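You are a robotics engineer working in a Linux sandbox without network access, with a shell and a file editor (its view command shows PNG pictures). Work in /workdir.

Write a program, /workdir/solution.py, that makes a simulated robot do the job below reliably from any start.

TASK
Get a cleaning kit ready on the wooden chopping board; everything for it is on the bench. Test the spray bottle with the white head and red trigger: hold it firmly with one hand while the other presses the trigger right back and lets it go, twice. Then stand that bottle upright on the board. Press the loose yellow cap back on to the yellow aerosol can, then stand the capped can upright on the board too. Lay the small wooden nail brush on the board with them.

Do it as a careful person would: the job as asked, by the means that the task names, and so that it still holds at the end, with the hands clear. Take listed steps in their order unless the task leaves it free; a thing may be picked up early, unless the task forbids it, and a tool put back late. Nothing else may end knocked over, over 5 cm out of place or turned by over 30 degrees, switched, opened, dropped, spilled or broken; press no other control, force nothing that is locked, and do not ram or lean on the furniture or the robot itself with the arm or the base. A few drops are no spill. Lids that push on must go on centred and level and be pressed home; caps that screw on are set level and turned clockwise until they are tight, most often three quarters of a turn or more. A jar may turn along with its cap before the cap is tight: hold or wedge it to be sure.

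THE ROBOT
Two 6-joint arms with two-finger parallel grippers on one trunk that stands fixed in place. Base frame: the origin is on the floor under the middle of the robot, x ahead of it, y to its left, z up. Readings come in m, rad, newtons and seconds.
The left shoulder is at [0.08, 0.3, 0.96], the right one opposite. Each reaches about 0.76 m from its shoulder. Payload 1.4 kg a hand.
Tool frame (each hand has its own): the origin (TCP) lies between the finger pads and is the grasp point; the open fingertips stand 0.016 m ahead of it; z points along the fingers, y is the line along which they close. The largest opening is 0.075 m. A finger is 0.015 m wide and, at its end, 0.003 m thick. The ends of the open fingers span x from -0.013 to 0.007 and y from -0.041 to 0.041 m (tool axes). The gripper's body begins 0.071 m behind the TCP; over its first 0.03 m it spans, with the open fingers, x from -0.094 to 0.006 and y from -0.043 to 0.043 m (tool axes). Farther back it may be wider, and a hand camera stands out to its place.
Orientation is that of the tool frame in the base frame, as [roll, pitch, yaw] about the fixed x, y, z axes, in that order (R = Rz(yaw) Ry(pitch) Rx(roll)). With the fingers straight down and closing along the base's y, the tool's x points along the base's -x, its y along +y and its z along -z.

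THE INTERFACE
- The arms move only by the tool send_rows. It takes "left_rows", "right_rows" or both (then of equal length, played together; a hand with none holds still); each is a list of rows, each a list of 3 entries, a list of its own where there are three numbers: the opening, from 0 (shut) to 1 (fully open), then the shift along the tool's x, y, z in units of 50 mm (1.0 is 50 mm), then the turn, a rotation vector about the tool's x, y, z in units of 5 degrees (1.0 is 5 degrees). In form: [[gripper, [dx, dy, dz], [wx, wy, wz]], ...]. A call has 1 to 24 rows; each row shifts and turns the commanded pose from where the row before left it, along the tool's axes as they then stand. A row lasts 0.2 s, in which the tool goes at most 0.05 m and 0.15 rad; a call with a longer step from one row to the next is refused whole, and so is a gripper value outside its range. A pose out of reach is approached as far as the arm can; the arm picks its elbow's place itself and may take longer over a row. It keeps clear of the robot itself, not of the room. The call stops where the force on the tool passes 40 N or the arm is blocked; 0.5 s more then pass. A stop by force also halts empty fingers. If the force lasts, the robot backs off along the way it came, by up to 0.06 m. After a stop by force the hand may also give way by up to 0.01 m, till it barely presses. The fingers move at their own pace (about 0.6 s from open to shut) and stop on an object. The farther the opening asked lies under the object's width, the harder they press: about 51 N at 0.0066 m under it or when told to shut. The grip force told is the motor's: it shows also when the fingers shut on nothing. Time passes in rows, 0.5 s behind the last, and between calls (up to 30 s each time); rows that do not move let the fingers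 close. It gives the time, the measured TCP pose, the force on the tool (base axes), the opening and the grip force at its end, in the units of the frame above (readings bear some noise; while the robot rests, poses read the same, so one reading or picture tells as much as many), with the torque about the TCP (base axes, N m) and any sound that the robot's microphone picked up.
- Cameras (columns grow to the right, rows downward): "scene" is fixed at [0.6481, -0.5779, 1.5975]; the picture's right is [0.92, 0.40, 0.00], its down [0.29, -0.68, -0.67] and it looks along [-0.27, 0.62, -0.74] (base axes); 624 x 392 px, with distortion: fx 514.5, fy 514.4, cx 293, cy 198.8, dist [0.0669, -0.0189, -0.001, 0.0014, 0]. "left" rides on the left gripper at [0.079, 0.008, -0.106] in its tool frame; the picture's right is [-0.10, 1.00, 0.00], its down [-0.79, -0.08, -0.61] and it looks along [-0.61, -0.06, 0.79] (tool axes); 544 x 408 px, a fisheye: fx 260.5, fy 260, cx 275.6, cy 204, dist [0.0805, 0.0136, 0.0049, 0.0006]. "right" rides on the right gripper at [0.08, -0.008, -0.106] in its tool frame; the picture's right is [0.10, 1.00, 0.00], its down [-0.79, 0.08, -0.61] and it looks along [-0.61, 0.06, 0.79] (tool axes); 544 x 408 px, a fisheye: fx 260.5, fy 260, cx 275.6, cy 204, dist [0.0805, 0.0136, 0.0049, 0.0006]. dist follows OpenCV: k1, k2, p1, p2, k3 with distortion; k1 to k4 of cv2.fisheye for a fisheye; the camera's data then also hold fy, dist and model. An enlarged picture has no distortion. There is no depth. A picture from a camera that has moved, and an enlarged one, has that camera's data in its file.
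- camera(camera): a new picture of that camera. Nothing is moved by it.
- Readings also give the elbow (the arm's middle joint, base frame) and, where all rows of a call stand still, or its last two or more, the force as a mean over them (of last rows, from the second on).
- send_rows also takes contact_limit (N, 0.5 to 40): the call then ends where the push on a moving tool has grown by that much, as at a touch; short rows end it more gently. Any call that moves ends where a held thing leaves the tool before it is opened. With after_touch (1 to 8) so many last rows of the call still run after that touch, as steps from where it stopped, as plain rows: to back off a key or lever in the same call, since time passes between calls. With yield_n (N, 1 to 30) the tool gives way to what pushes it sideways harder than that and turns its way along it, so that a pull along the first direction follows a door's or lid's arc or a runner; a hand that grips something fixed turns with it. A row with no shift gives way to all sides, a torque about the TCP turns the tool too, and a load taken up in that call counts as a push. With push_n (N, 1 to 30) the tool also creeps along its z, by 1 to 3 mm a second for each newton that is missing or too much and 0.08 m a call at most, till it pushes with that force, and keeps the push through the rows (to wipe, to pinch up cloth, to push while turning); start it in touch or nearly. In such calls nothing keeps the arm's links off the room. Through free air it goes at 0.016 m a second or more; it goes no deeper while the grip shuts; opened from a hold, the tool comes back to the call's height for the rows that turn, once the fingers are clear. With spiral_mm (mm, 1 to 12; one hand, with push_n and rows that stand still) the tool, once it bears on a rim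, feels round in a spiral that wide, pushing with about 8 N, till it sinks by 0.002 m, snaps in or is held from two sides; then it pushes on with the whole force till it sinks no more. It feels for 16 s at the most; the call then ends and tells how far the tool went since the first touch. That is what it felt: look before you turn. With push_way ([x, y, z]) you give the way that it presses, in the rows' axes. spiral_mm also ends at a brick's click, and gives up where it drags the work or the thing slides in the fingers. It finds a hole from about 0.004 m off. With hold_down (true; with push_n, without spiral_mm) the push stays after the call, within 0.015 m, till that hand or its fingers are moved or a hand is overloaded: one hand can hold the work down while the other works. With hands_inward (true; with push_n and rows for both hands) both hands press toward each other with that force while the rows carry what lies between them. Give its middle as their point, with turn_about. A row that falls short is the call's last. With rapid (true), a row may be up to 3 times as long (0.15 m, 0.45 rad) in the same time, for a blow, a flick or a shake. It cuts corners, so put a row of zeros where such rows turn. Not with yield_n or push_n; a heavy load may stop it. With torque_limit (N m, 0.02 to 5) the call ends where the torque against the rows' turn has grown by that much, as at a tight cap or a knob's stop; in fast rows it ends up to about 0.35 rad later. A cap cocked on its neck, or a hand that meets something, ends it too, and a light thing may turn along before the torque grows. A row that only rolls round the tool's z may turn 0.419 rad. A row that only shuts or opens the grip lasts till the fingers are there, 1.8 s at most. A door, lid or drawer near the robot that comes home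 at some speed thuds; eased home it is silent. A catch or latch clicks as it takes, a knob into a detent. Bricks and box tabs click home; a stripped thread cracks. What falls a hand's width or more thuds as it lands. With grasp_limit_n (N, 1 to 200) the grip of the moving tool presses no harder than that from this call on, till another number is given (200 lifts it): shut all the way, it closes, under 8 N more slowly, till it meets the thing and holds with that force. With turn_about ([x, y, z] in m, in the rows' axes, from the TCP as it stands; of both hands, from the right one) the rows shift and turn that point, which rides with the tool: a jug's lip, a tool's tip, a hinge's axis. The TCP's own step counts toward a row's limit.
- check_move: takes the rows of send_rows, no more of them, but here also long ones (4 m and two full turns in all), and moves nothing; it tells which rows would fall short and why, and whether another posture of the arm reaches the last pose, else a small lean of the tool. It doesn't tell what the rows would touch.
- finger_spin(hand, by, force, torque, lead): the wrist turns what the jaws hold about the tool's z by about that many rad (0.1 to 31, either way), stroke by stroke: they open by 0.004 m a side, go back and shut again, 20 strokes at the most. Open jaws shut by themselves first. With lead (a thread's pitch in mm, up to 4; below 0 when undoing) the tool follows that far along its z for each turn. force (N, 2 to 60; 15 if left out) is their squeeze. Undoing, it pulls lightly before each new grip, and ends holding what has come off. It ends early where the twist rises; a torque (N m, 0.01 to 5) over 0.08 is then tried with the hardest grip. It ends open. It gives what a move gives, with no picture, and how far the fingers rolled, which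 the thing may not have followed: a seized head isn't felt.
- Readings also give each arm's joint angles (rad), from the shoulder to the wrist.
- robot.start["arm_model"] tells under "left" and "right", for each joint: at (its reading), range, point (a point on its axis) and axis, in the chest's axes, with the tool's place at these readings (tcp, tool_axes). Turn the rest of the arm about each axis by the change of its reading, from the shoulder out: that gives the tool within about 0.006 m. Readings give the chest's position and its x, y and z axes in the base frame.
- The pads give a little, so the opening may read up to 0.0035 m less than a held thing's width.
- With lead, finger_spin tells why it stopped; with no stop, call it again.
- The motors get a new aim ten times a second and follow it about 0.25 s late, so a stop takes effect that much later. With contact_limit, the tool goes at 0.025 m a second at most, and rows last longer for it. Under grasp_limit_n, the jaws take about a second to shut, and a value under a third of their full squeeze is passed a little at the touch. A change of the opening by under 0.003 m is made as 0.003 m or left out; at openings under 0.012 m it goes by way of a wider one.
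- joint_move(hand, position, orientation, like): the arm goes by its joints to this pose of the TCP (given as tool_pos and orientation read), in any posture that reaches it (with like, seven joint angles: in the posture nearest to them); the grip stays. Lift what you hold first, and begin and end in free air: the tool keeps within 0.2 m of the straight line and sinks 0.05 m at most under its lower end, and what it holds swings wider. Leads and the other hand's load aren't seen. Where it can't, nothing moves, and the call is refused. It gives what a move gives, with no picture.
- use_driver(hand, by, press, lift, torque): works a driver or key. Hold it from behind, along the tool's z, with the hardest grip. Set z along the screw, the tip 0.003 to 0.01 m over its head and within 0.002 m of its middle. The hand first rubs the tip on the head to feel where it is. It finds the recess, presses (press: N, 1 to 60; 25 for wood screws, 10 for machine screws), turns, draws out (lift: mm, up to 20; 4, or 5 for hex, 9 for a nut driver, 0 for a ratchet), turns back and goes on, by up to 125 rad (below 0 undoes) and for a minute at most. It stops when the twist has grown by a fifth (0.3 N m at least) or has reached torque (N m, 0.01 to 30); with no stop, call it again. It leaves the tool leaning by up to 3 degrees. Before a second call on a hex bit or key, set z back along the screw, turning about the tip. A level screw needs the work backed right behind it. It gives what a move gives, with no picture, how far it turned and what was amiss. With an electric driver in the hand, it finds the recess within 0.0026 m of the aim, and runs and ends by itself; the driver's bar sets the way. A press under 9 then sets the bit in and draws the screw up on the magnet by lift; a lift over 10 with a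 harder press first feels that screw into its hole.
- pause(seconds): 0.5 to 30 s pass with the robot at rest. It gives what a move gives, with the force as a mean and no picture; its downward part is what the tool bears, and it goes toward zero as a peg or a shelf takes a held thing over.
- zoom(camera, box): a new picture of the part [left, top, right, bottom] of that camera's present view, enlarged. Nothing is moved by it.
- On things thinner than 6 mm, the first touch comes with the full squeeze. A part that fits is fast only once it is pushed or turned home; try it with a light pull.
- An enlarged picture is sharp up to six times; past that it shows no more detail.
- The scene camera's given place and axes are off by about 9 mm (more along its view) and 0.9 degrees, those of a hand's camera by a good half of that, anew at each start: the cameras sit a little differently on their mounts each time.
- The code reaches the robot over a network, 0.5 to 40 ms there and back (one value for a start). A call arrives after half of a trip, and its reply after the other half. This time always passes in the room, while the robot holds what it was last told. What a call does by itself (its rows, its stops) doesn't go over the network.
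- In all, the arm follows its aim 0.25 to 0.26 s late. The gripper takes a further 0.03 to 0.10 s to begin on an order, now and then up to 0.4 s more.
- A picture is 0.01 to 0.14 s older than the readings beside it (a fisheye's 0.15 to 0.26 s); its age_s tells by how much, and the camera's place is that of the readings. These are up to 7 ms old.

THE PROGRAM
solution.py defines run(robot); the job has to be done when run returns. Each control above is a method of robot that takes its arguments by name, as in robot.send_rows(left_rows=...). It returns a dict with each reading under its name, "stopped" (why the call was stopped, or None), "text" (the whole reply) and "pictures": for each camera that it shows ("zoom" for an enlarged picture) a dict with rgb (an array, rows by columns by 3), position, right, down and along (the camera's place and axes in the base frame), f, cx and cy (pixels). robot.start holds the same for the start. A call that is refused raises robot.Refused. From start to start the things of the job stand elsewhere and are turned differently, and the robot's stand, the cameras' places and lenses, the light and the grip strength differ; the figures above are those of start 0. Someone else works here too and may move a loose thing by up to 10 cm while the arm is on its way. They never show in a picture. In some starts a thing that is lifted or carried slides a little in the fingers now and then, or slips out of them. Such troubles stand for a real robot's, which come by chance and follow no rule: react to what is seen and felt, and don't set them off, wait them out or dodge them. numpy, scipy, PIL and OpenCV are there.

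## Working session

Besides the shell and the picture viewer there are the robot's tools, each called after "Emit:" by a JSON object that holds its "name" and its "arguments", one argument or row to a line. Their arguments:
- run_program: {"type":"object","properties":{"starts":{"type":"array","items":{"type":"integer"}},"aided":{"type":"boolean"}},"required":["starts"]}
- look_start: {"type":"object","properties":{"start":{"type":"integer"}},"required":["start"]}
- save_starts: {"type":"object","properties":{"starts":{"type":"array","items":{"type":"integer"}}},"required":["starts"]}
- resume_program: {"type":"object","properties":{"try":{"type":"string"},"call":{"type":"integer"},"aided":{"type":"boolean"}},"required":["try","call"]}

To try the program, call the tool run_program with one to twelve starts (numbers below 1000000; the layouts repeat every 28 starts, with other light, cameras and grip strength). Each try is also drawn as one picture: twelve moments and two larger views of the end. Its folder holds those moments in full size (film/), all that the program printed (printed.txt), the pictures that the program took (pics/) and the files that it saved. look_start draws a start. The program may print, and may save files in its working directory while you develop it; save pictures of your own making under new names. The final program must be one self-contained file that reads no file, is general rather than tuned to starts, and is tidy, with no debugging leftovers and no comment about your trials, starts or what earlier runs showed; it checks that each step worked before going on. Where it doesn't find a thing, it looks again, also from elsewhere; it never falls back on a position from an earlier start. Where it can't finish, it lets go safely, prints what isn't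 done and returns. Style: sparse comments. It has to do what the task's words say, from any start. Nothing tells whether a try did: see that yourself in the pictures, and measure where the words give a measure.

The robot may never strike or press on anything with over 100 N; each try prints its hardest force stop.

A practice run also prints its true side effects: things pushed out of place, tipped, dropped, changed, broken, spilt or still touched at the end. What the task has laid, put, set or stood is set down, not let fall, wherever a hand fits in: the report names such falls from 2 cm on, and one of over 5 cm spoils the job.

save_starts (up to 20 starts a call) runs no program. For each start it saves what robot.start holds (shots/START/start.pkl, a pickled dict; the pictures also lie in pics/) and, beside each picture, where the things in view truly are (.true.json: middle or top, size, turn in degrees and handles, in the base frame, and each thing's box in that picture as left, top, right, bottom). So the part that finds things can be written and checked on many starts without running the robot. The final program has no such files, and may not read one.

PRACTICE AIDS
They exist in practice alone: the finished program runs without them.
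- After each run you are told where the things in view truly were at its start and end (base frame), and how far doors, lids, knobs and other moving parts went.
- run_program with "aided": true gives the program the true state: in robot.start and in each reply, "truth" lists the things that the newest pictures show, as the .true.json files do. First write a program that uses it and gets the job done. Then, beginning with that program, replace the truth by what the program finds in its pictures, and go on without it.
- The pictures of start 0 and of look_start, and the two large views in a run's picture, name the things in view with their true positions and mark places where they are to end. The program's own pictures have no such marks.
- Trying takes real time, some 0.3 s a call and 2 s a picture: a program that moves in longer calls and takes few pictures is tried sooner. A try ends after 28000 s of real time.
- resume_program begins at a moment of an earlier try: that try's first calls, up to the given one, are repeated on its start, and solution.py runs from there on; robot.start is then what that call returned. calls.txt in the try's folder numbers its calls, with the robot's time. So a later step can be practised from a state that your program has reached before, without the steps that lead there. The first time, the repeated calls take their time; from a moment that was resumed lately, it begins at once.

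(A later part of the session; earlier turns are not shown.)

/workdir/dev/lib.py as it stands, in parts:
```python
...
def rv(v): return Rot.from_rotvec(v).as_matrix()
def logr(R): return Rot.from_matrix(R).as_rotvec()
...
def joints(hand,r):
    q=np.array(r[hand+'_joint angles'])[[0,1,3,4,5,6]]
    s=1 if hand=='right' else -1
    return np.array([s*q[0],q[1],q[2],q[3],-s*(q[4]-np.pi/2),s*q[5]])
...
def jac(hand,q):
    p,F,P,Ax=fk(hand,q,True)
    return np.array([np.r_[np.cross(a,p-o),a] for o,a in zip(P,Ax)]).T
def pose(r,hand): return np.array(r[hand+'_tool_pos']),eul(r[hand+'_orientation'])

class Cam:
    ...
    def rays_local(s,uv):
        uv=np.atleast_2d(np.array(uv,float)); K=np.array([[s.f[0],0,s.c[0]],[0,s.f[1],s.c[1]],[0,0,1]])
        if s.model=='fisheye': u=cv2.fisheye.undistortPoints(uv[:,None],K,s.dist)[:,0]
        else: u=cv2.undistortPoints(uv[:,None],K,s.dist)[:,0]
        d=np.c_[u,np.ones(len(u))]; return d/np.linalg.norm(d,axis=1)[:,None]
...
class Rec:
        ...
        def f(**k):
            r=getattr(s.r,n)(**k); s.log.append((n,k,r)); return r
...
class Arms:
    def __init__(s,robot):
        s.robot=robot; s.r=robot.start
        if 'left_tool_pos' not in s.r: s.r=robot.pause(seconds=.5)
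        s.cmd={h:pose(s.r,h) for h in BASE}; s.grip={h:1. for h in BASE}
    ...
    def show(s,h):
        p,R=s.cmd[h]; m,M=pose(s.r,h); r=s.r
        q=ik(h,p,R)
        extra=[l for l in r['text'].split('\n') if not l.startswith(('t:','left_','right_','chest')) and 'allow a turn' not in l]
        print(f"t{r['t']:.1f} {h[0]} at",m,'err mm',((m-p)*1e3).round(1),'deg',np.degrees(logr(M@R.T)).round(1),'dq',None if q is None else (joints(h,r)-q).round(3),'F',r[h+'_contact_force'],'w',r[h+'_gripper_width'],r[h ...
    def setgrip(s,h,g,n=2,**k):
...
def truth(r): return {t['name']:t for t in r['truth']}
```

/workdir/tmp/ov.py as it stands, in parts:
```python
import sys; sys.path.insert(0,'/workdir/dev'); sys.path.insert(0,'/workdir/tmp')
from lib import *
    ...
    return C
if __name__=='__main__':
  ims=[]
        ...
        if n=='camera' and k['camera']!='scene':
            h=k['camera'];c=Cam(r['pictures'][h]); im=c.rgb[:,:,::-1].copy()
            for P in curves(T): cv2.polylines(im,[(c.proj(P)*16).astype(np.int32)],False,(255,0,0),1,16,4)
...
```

View /workdir/tmp/m0.png

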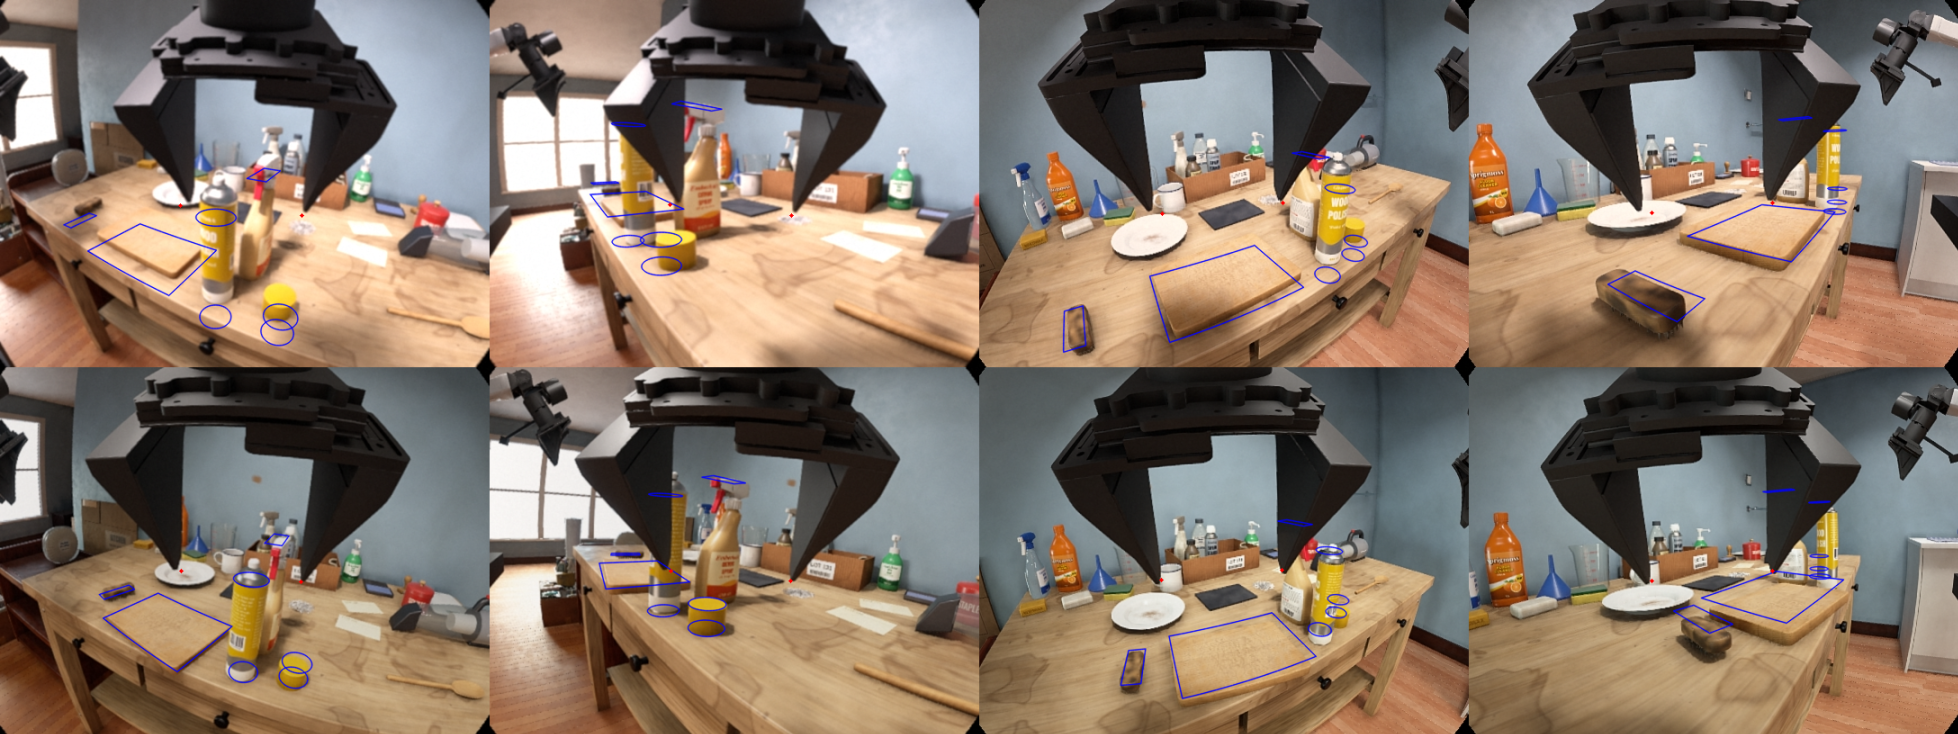

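```bash
cd /workdir; cat > dev/ba.py <<'E'
import sys,time; sys.path.insert(0,'/workdir/dev'); sys.path.insert(0,'/workdir/tmp')
from lib import *
import scipy.sparse as sp
from scipy.sparse.csgraph import connected_components
def load(run,zooms=False):
    L=pickle.load(open(f'/workdir/runs/{run}/log.pkl','rb')); V=[]
    for i,(n,k,r) in enumerate(L):
        if 'left_tool_pos' in r: last=r
        for h,d in r.get('pictures',{}).items():
            if h=='zoom':
                if not zooms: continue
                h=k['camera']
            c=Cam(d); c.name=h; c.call=i; c.zoom=n=='zoom'; c.truth=truth(r) if 'truth' in r else None
            if h!='scene': c.tool=pose(last,h); c.q=joints(h,last); c.w=last[h+'_gripper_width']
            V.append(c)
    return L,V
sift=cv2.SIFT_create(1500,contrastThreshold=.015)
def feats(c):
    g=cv2.cvtColor(c.rgb,cv2.COLOR_RGB2GRAY)
    m=np.full(g.shape,255,np.uint8)
    if c.name!='scene':
        d=cv2.morphologyEx((c.rgb.max(2)<70).astype(np.uint8),cv2.MORPH_OPEN,np.ones((5,5)))
        d[:160]=0; m[cv2.dilate(d,np.ones((15,15)))>0]=0; m[330:,150:400]=0
    k,d=sift.detectAndCompute(g,m)
    c.uv=np.array([p.pt for p in k])-.25; c.d=np.sqrt(d/d.sum(1)[:,None]); c.b=c.rays_local(c.uv)
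def match(a,b):
    A=a.b@a.R.T;B=b.b@b.R.T;t=b.p-a.p
    S=a.d@b.d.T
    if np.linalg.norm(t)>.03:
        n=np.cross(A,t); n/=np.linalg.norm(n,axis=1)[:,None]
        S[np.abs(n@B.T)>.2]=0
    j=S.argmax(1); i=np.arange(len(j)); s=np.partition(S,-2,axis=1)[:,-2:]
    ok=(S.argmax(0)[j]==i)&((1-s[:,1])<.64*(1-s[:,0]))
    i,j=i[ok],j[ok]
    if a.name==b.name:
        ok=np.linalg.norm(a.uv[i]-b.uv[j],axis=1)>2; i,j=i[ok],j[ok]
    if len(i)<15: return i[:0],j[:0]
    E,m=cv2.findEssentialMat(a.b[i,:2]/a.b[i,2:],b.b[j,:2]/b.b[j,2:],np.eye(3),cv2.USAC_ACCURATE,.999,.005)
    if m is None or m.sum()<15: return i[:0],j[:0]
    m=m[:,0]>0
    return i[m],j[m]
def tracks(V):
    for c in V: feats(c)
    off=np.cumsum([0]+[len(c.uv) for c in V]); I=[];J=[]; M=np.zeros((len(V),)*2,int)
    for a in range(len(V)):
        for b in range(a):
            i,j=match(V[a],V[b]); I+=list(i+off[a]);J+=list(j+off[b]);M[a,b]=M[b,a]=len(i)
    n,lab=connected_components(sp.coo_matrix((np.ones(len(I)),(I,J)),(off[-1],)*2),False)
    view=np.repeat(np.arange(len(V)),np.diff(off)); ok=np.bincount(lab)[lab]>=2
    b=np.vstack([c.b for c in V])[ok]; view=view[ok]; pt=np.unique(lab[ok],return_inverse=True)[1]
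    return view,pt,b,M
def skew(v):
    S=np.zeros(v.shape+(3,));S[...,0,1]=-v[...,2];S[...,0,2]=v[...,1];S[...,1,2]=-v[...,0]; return S-np.swapaxes(S,-1,-2)
def adjust(V,view,pt,b,poses,sig,its=30,x=None):
    "poses(x)->P,R ; sig prior"
    x=np.zeros(len(sig)) if x is None else x; N=pt.max()+1; nv=len(V)
    e1=np.cross(b,[0,1,0.]);e1/=np.linalg.norm(e1,axis=1)[:,None];E=np.stack([e1,np.cross(b,e1)],1)*np.array([c.f[0] for c in V])[view][:,None,None]
    P,R=poses(x); d=np.einsum('nij,nj->ni',R[view],b); W=np.eye(3)-d[:,:,None]*d[:,None]*.997
    A=np.zeros((N,3,3));B=np.zeros((N,3));np.add.at(A,pt,W);np.add.at(B,pt,np.einsum('nij,nj->ni',W,P[view]+.7*d));X=np.linalg.solve(A,B[...,None])[...,0]
    for it in range(its):
        sc=max(.7,20*.75**it)
        P,R=poses(x); G=np.zeros((nv,6,len(x)))
        for k in range(len(x)):
            y=x.copy();y[k]+=1e-6;P2,R2=poses(y);G[:,:3,k]=(P2-P)/1e-6;D=R2@R.transpose(0,2,1);G[:,3:,k]=np.stack([D[:,2,1],D[:,0,2],D[:,1,0]],1)/1e-6
        G=G.reshape(nv*6,-1)
        v=X[pt]-P[view];L=np.linalg.norm(v,axis=1);u=v/L[:,None];ER=E@R[view].transpose(0,2,1)
        r=np.einsum('nij,nj->ni',ER,u);JX=(ER-r[:,:,None]*u[:,None])/L[:,None,None];JC=np.concatenate([-JX,ER@skew(u)],2)
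        e=np.linalg.norm(r,axis=1);w=1/(1+(e/sc)**2)/(.6*sc)**2
        HX=np.zeros((N,3,3));gX=np.zeros((N,3));HC=np.zeros((nv,6,6));gC=np.zeros((nv,6));Wm=np.zeros((N,nv,6,3))
        JXt=JX.transpose(0,2,1)*w[:,None,None];JCt=JC.transpose(0,2,1)*w[:,None,None]
        np.add.at(HX,pt,JXt@JX+np.eye(3)*(2/L**2)[:,None,None]);np.add.at(gX,pt,(JXt@r[...,None])[...,0]);np.add.at(HC,view,JCt@JC);np.add.at(gC,view,(JCt@r[...,None])[...,0]);np.add.at(Wm,(pt,view),JCt@JX)
        Wm=Wm.reshape(N,nv*6,3);Hi=np.linalg.inv(HX);Y=Wm@Hi
        from scipy.linalg import block_diag
        S=block_diag(*HC)-Y.transpose(1,0,2).reshape(nv*6,-1)@Wm.transpose(1,0,2).reshape(nv*6,-1).T;g=gC.ravel()-np.einsum('nij,nj->i',Y,gX)
        H=G.T@S@G+np.diag(sig**-2.);dx=-np.linalg.solve(H,G.T@g+x/sig**2);x=x+dx
        dX=-np.einsum('nij,nj->ni',Hi,gX+np.einsum('nij,i->nj',Wm,G@dx));X+=dX*np.minimum(1,.2/(np.linalg.norm(dX,axis=1)+1e-9))[:,None]
    return x,X,e,np.sqrt(np.diag(np.linalg.inv(H)))
if __name__=='__main__':
  for run in sys.argv[1:]:
    L,V=load(run); V=[c for c in V if c.name=='scene' or c.w>.07][1:]
    t=time.time();view,pt,b,M=tracks(V);print(time.time()-t,pt.max(),np.bincount(view))
    nv=len(V);P0=np.array([c.p for c in V]);R0=np.array([c.R for c in V])
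    G=np.zeros((nv,6,30+6*nv))
    for i,c in enumerate(V):
        if c.name=='scene': G[i,:,24:30]=np.eye(6);continue
        o=12*(c.name=='left');J=jac(c.name,c.q);J[:3]+=np.cross(J[3:].T,c.p-c.tool[0]).T
        G[i,:,o:o+6]=J;G[i,:3,o+6:o+9]=c.R;G[i,3:,o+9:o+12]=c.R
        G[i,:,30+6*i:36+6*i]=J
    def poses(x):
        d=G@x; return P0+d[:,:3],rv(d[:,3:])@R0
    sig=np.r_[([.01]*3+[.05]*3+[.005,.005,.01]+[.007]*3)*2,[.01]*6,([.003]*3+[.01]*3)*nv]
    x,X,e,sd=adjust(V,view,pt,b,poses,sig);print(time.time()-t,np.median(e),(e<1.5).mean())
    print((x[:30]*1e3).round(1).reshape(-1,6));print((sd[:30]*1e3).round(1).reshape(-1,6))
    for i,c in enumerate(V):
        if c.name!='scene': print(c.name[0],c.q.round(2),(x[30+6*i:36+6*i]*1e3).round(1))
E
python3 dev/ba.py 006_start4 006_start3
```

```text
10.794627666473389 2743 [176 208   0 647 426 292 139 198 255 338 300 282 650 677 583 421 144 242 319 318 394 310 704]
11.784010171890259 0.22002389887809673 0.931322447962109
[[-10.2  -0.1   9.9  68.    8.2 -18.8]
 [  5.2   1.  -13.8   2.8   2.6  -0.1]
 [-16.8   3.    3.5  51.4  12.7  39. ]
 [ -5.1  -2.3   3.7  -1.9  -0.3   2.3]
 [  0.    0.    0.    0.    0.    0. ]]
[[ 2.4  2.4  3.7  5.6  4.4  7.6]
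 [ 1.3  1.   1.1  4.2  5.1  5.8]
 [ 2.3  2.2  3.8  5.5  4.3  7.6]
 [ 1.2  0.9  1.   4.2  5.   5.8]
 [10.  10.  10.  10.  10.  10. ]]
r [ 0.01  0.47  1.63  1.04 -0.01 -0.  ] [-1.5 -0.1  1.7 -8.8  2.5 -0.8]
l [-0.01  0.47  1.63  1.04 -0.    0.  ] [-0.2  1.3  0.  -5.  -4.1  0.2]
r [ 0.   -0.25  1.41  1.31 -0.    0.  ] [ 3.2 -2.6  1.2  1.4 -1.9  1.5]
r [ 0.35 -0.12  1.25  1.39 -0.01  0.01] [-3.7 -0.3 -1.8  1.8  0.4 -0.2]
r [ 0.24  0.18  0.87  1.39  0.13 -0.15] [ 1.6  0.8 -2.8  3.3 -0.5  0.4]
r [-0.39  0.74  0.79  1.46  0.77 -1.39] [ 0.7  2.9  3.4  2.  -1.1 -4. ]
r [-0.45  0.29  1.5   1.05  0.74 -1.13] [3.  4.9 0.  0.1 0.3 0.4]
r [-0.42 -0.29  2.1   0.8   0.61 -0.77] [-2.1 -1.7  1.9  1.  -1.9  1.4]
r [-0.18  0.    1.73  1.16  0.09 -0.34] [-2.8  0.1 -3.4  1.7  2.1  1.9]
r [ 0.39 -0.17  1.78  1.18 -0.01  0.04] [-3.9  0.4 -1.9 -0.9  3.2 -1.2]
r [ 0.87 -0.17  1.78  1.04 -0.5   0.74] [-1.  -0.2  0.8  0.7  0.1 -2.5]
r [ 0.   -0.26  1.4   1.3  -0.    0.  ] [ 5.6 -4.2  1.9  0.5 -2.8  2.5]
l [ 0.   -0.26  1.4   1.31 -0.    0.  ] [ 2.4 -3.   1.5  1.3 -2.1  1. ]
l [-0.36 -0.12  1.24  1.4   0.01 -0.01] [-0.3 -0.7 -0.  -0.4  2.7  0.7]
l [-0.24  0.18  0.87  1.39 -0.12  0.15] [-3.7  0.3 -2.4  2.9  4.1  0.5]
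l [ 0.39  0.75  0.78  1.48 -0.77  1.39] [-1.5  1.8  0.8  2.9 -0.1 -0.7]
l [ 0.45  0.29  1.51  1.05 -0.74  1.13] [-2.8  1.8  1.5  0.7 -1.3 -1.6]
l [ 0.42 -0.28  2.09  0.8  -0.62  0.77] [ 2.3  0.1 -0.8  1.1 -1.1 -3.4]
l [ 0.18  0.01  1.73  1.16 -0.09  0.34] [ 4.8 -1.5  1.4 -0.7 -6.   0.6]
l [-0.39 -0.17  1.8   1.18  0.01 -0.04] [ 2.3  2.4  0.1 -4.1 -0.1  2.6]
l [-0.87 -0.17  1.78  1.04  0.51 -0.74] [-0.8  1.7 -1.2  0.4  6.1  3.9]
l [ 0.   -0.27  1.41  1.3   0.   -0.  ] [-4.1 -3.9 -0.7  3.   2.4 -2.2]
9.722573518753052 3167 [234 239  23 788 597 447 195 304 358 449 454 428 795 620 570 414 176 278 371 381 482 367 629]
10.855684757232666 0.23189235394205324 0.9279091572038755
[[ -5.4  -0.3   4.    1.6  -3.6 -38.9]
 [  0.5  -0.3   1.5  -2.4  -4.   -4.5]
 [  2.1   0.1   0.6 -14.3 -28.7 -43.1]
 [ -2.3   1.6  -0.9  -2.5   9.5   7. ]
 [ -2.8 -10.3   0.7  -9.2   3.3  -4.4]]
[[2.4 2.6 3.6 5.5 4.4 7.6]
 [1.2 1.  1.  4.2 5.  5.8]
 [2.4 2.6 3.7 5.5 4.4 7.6]
 [1.2 0.9 1.  4.2 5.  5.8]
 [6.3 3.5 6.6 4.3 6.  3.4]]
r [ 0.    0.46  1.63  1.04 -0.01 -0.  ] [ 0.8  1.4  3.5 -6.4  2.4 -2.2]
l [-0.    0.46  1.62  1.05 -0.01  0.  ] [ 1.2  1.6 -0.6 -3.5 -0.5  0.2]
r [-0.   -0.26  1.4   1.31  0.   -0.  ] [ 2.3 -0.4 -1.5  3.  -1.2  0.5]
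r [ 0.35 -0.12  1.25  1.4  -0.01  0.  ] [-2.5 -1.3 -0.8  1.4 -1.3 -0.7]
r [ 0.24  0.18  0.87  1.4   0.12 -0.15] [ 1.7 -0.1 -1.1  1.7 -2.5 -0.2]
r [-0.39  0.74  0.79  1.48  0.77 -1.39] [ 1.3  3.8  0.4 -1.2  1.8 -1.2]
r [-0.45  0.29  1.52  1.04  0.74 -1.13] [ 2.1  0.4  4.1 -4.9  1.3  2. ]
r [-0.41 -0.29  2.1   0.79  0.61 -0.77] [-3.  -0.3 -3.   2.  -1.1  1.6]
r [-0.17  0.01  1.73  1.16  0.09 -0.34] [-0.3 -0.6  1.1 -1.4  1.2  2.4]
r [ 0.39 -0.18  1.8   1.18 -0.01  0.04] [-2.   0.3 -2.4  1.7  0.6 -1.1]
r [ 0.88 -0.17  1.78  1.04 -0.51  0.74] [-3.4  0.4 -2.   3.1  0.5 -3.6]
r [ 0.   -0.26  1.41  1.29 -0.01  0.  ] [ 2.5 -3.6  2.2  1.  -1.8  0.9]
l [-0.   -0.26  1.41  1.31  0.   -0.  ] [-2.2  0.3 -5.3  5.6  1.6 -1.6]
l [-0.35 -0.12  1.24  1.4   0.01 -0.  ] [-0.3  0.2 -1.1  2.4  3.1  0.9]
l [-0.23  0.2   0.85  1.4  -0.13  0.15] [-4.3  0.6 -0.   2.   4.   0.6]
l [ 0.4   0.74  0.78  1.49 -0.77  1.39] [-0.9 -0.1 -0.4 -0.5 -1.6 -2.7]
l [ 0.45  0.28  1.51  1.04 -0.73  1.12] [-2.4  0.8  0.6 -3.1 -2.3 -3.4]
l [ 0.41 -0.28  2.1   0.8  -0.61  0.77] [ 2.6 -0.6  1.1 -3.2 -2.9 -1.3]
l [ 0.17  0.01  1.72  1.16 -0.09  0.34] [ 4.2 -0.5  0.7 -3.2 -3.   0.5]
l [-0.4  -0.18  1.79  1.18  0.02 -0.04] [ 1.2  2.8 -0.7 -0.2  1.5  0.7]
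l [-0.87 -0.16  1.78  1.04  0.51 -0.74] [-0.2  1.3  0.5  4.6  1.2  1.8]
l [-0.   -0.26  1.4   1.3   0.01 -0.01] [ 1.3 -6.5  5.1 -1.5 -2.2  2.5]
```

```bash
cd /workdir
cat > tmp/noise.py <<'E'
import sys; sys.path.insert(0,'/workdir/dev')
from ba import *
for run in ('006_start4','006_start3'):
    L,V=load(run); V=[c for c in V if c.name!='scene' and c.w>.07]
    for h in BASE:
        W=[c for c in V if c.name==h]
        a=np.array([c.tool[1].T@(c.p-c.tool[0]) for c in W]); M=W[0].tool[1].T@W[0].R
        b=np.array([logr(c.tool[1].T@c.R@M.T) for c in W])
        d=np.array([np.r_[fk(h,c.q)[0]-c.tool[0],logr(fk(h,c.q)[1]@c.tool[1].T)] for c in W])
        a2=np.array([np.r_[fk(h,c.q)[1].T@(c.p-fk(h,c.q)[0]),logr(fk(h,c.q)[1].T@c.R@M.T)] for c in W])
        print(h,a.mean(0)*1e3,'cam-tool',(a.std(0)*1e3).round(2),(b.std(0)*1e3).round(2),'fk-tool',(d.mean(0)*1e3).round(1),(d.std(0)*1e3).round(2),'cam-fk',(a2.std(0)*1e3).round(2))
    view,pt,b,M=tracks(V); nv=len(V)
    mount={h:(np.mean([c.tool[1].T@(c.p-c.tool[0]) for c in V if c.name==h],0),Rot.from_matrix([c.tool[1].T@c.R for c in V if c.name==h]).mean().as_matrix()) for h in BASE}
    for src in ('cam','fk','tool'):
      for sag in (1e-6,.02):
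        T=[fk(c.name,c.q) if src=='fk' else c.tool for c in V]
        P0=np.array([c.p if src=='cam' else t[0]+t[1]@mount[c.name][0] for c,t in zip(V,T)]);R0=np.array([c.R if src=='cam' else t[1]@mount[c.name][1] for c,t in zip(V,T)])
        G=np.zeros((nv,6,30+6*nv))
        for i,c in enumerate(V):
            o=12*(c.name=='left');J=jac(c.name,c.q);lev=-J[2].copy();J[:3]+=np.cross(J[3:].T,c.p-c.tool[0]).T
            G[i,:,o:o+6]=J;G[i,:3,o+6:o+9]=c.R;G[i,3:,o+9:o+12]=c.R
            G[i,:,24+o//4:27+o//4]=J[:,1:4]*lev[1:4]
            G[i,:,30+6*i:36+6*i]=J
        def poses(x):
            d=G@x; return P0+d[:,:3],rv(d[:,3:])@R0
        sig=np.r_[([.01]*3+[.05]*3+[.005,.005,.01]+[.007]*3)*2,[sag]*6,([.003]*3+[.004]*3)*nv]
        x,X,e,sd=adjust(V,view,pt,b,poses,sig)
        ok=(np.bincount(pt)>=3)&(abs(X[:,2]-.86)<.02)&(X[:,0]>.4)&(X[:,0]<.9)
        print(src,sag,'play',(x[30:].reshape(-1,6)[2:].std(0)*1e3).round(1),'sag',(x[24:30]*1e3).round(0),'mount',(x[[6,7,8,18,19,20]]*1e3).round(1),'z',ok.sum(),np.median(X[ok,2]).round(4),truth(L[0][2])['wooden board']['foot_top_z'][0])
E
python3 tmp/noise.py
```

```text
left [  79.3764    8.8246 -105.7543] cam-tool [0.16 0.12 0.16] [0.68 0.36 0.59] fk-tool [-0.6  0.1 -0.1 -0.1  0.4 -0.2] [0.23 0.2  0.32 1.03 0.88 0.55] cam-fk [0.24 0.13 0.31 0.88 0.57 0.85]
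right [  78.0275   -7.9306 -105.2802] cam-tool [0.17 0.24 0.14] [0.63 0.69 0.65] fk-tool [-0.5 -0.   0.1  0.5 -0.4 -0. ] [0.18 0.2  0.37 0.89 1.06 0.84] cam-fk [0.24 0.18 0.25 0.78 1.07 0.88]
cam 1e-06 play [2.9 2.3 1.8 1.4 2.2 1.5] sag [0. 0. 0. 0. 0. 0.] mount [  5.5   1.1 -13.3  -4.9  -2.    4.5] z 497 0.8568 0.858
cam 0.02 play [2.9 1.9 1.6 1.2 2.1 1.4] sag [25.  9. 19. 15.  1. 16.] mount [  5.3   1.1 -13.4  -4.7  -2.1   4.3] z 503 0.8552 0.858
fk 1e-06 play [3.  2.4 1.8 1.6 2.2 1.7] sag [0. 0. 0. 0. 0. 0.] mount [  5.4   1.4 -13.1  -4.8  -1.7   4.8] z 496 0.857 0.858
fk 0.02 play [3.  2.  1.7 1.4 2.1 1.5] sag [23. 10. 19. 13.  1. 17.] mount [  5.2   1.4 -13.2  -4.7  -1.8   4.6] z 504 0.8555 0.858
tool 1e-06 play [3.1 2.5 2.  1.6 2.3 1.8] sag [ 0.  0.  0.  0. -0.  0.] mount [  5.5   1.3 -13.7  -4.8  -2.1   4.3] z 492 0.8574 0.858
tool 0.02 play [3.1 2.1 1.9 1.4 2.2 1.7] sag [24. 11. 18. 14. -0. 16.] mount [  5.3   1.3 -13.7  -4.7  -2.1   4.1] z 503 0.856 0.858
left [  79.3253    8.9143 -105.7147] cam-tool [0.16 0.2  0.19] [0.86 1.52 0.87] fk-tool [-0.5  0.2  0.  -0.1 -0.1 -0.1] [0.2  0.31 0.29 0.76 1.07 1.28] cam-fk [0.17 0.16 0.2  0.76 1.62 1.28]
right [  79.2677   -8.1028 -106.8946] cam-tool [0.24 0.15 0.14] [0.99 1.03 0.69] fk-tool [-0.4 -0.1  0.   0.2 -0.3  0.4] [0.31 0.21 0.36 0.73 1.34 1.04] cam-fk [0.21 0.22 0.16 1.06 1.16 1.53]
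cam 1e-06 play [2.2 1.7 1.6 1.7 1.4 1.2] sag [ 0. -0.  0.  0.  0.  0.] mount [ 0.4 -0.2  1.8 -2.1  1.7 -0.4] z 611 0.8487 0.851
cam 0.02 play [2.2 1.5 1.4 1.6 1.3 1.1] sag [ 15. -10.  19.   6.   5.  13.] mount [ 0.4 -0.2  1.7 -2.   1.6 -0.5] z 608 0.848 0.851
fk 1e-06 play [2.5 1.9 1.6 2.1 1.4 1.2] sag [ 0. -0.  0.  0.  0.  0.] mount [ 0.1 -0.1  2.2 -2.1  1.9  0.2] z 607 0.8492 0.851
fk 0.02 play [2.4 1.6 1.5 2.1 1.4 1.1] sag [17. -9. 21.  6.  2. 12.] mount [ 0.2 -0.1  2.1 -2.2  1.9  0.2] z 610 0.8484 0.851
tool 1e-06 play [2.3 2.  2.  1.9 1.6 1.4] sag [ 0. -0.  0.  0.  0.  0.] mount [-0.2 -0.   1.4 -1.8  1.9 -0.5] z 610 0.8488 0.851
tool 0.02 play [2.3 1.8 1.9 1.8 1.5 1.2] sag [ 14. -10.  21.   7.   4.  12.] mount [-0.2 -0.2  1.2 -1.9  1.6 -0.4] z 608 0.8476 0.851
```

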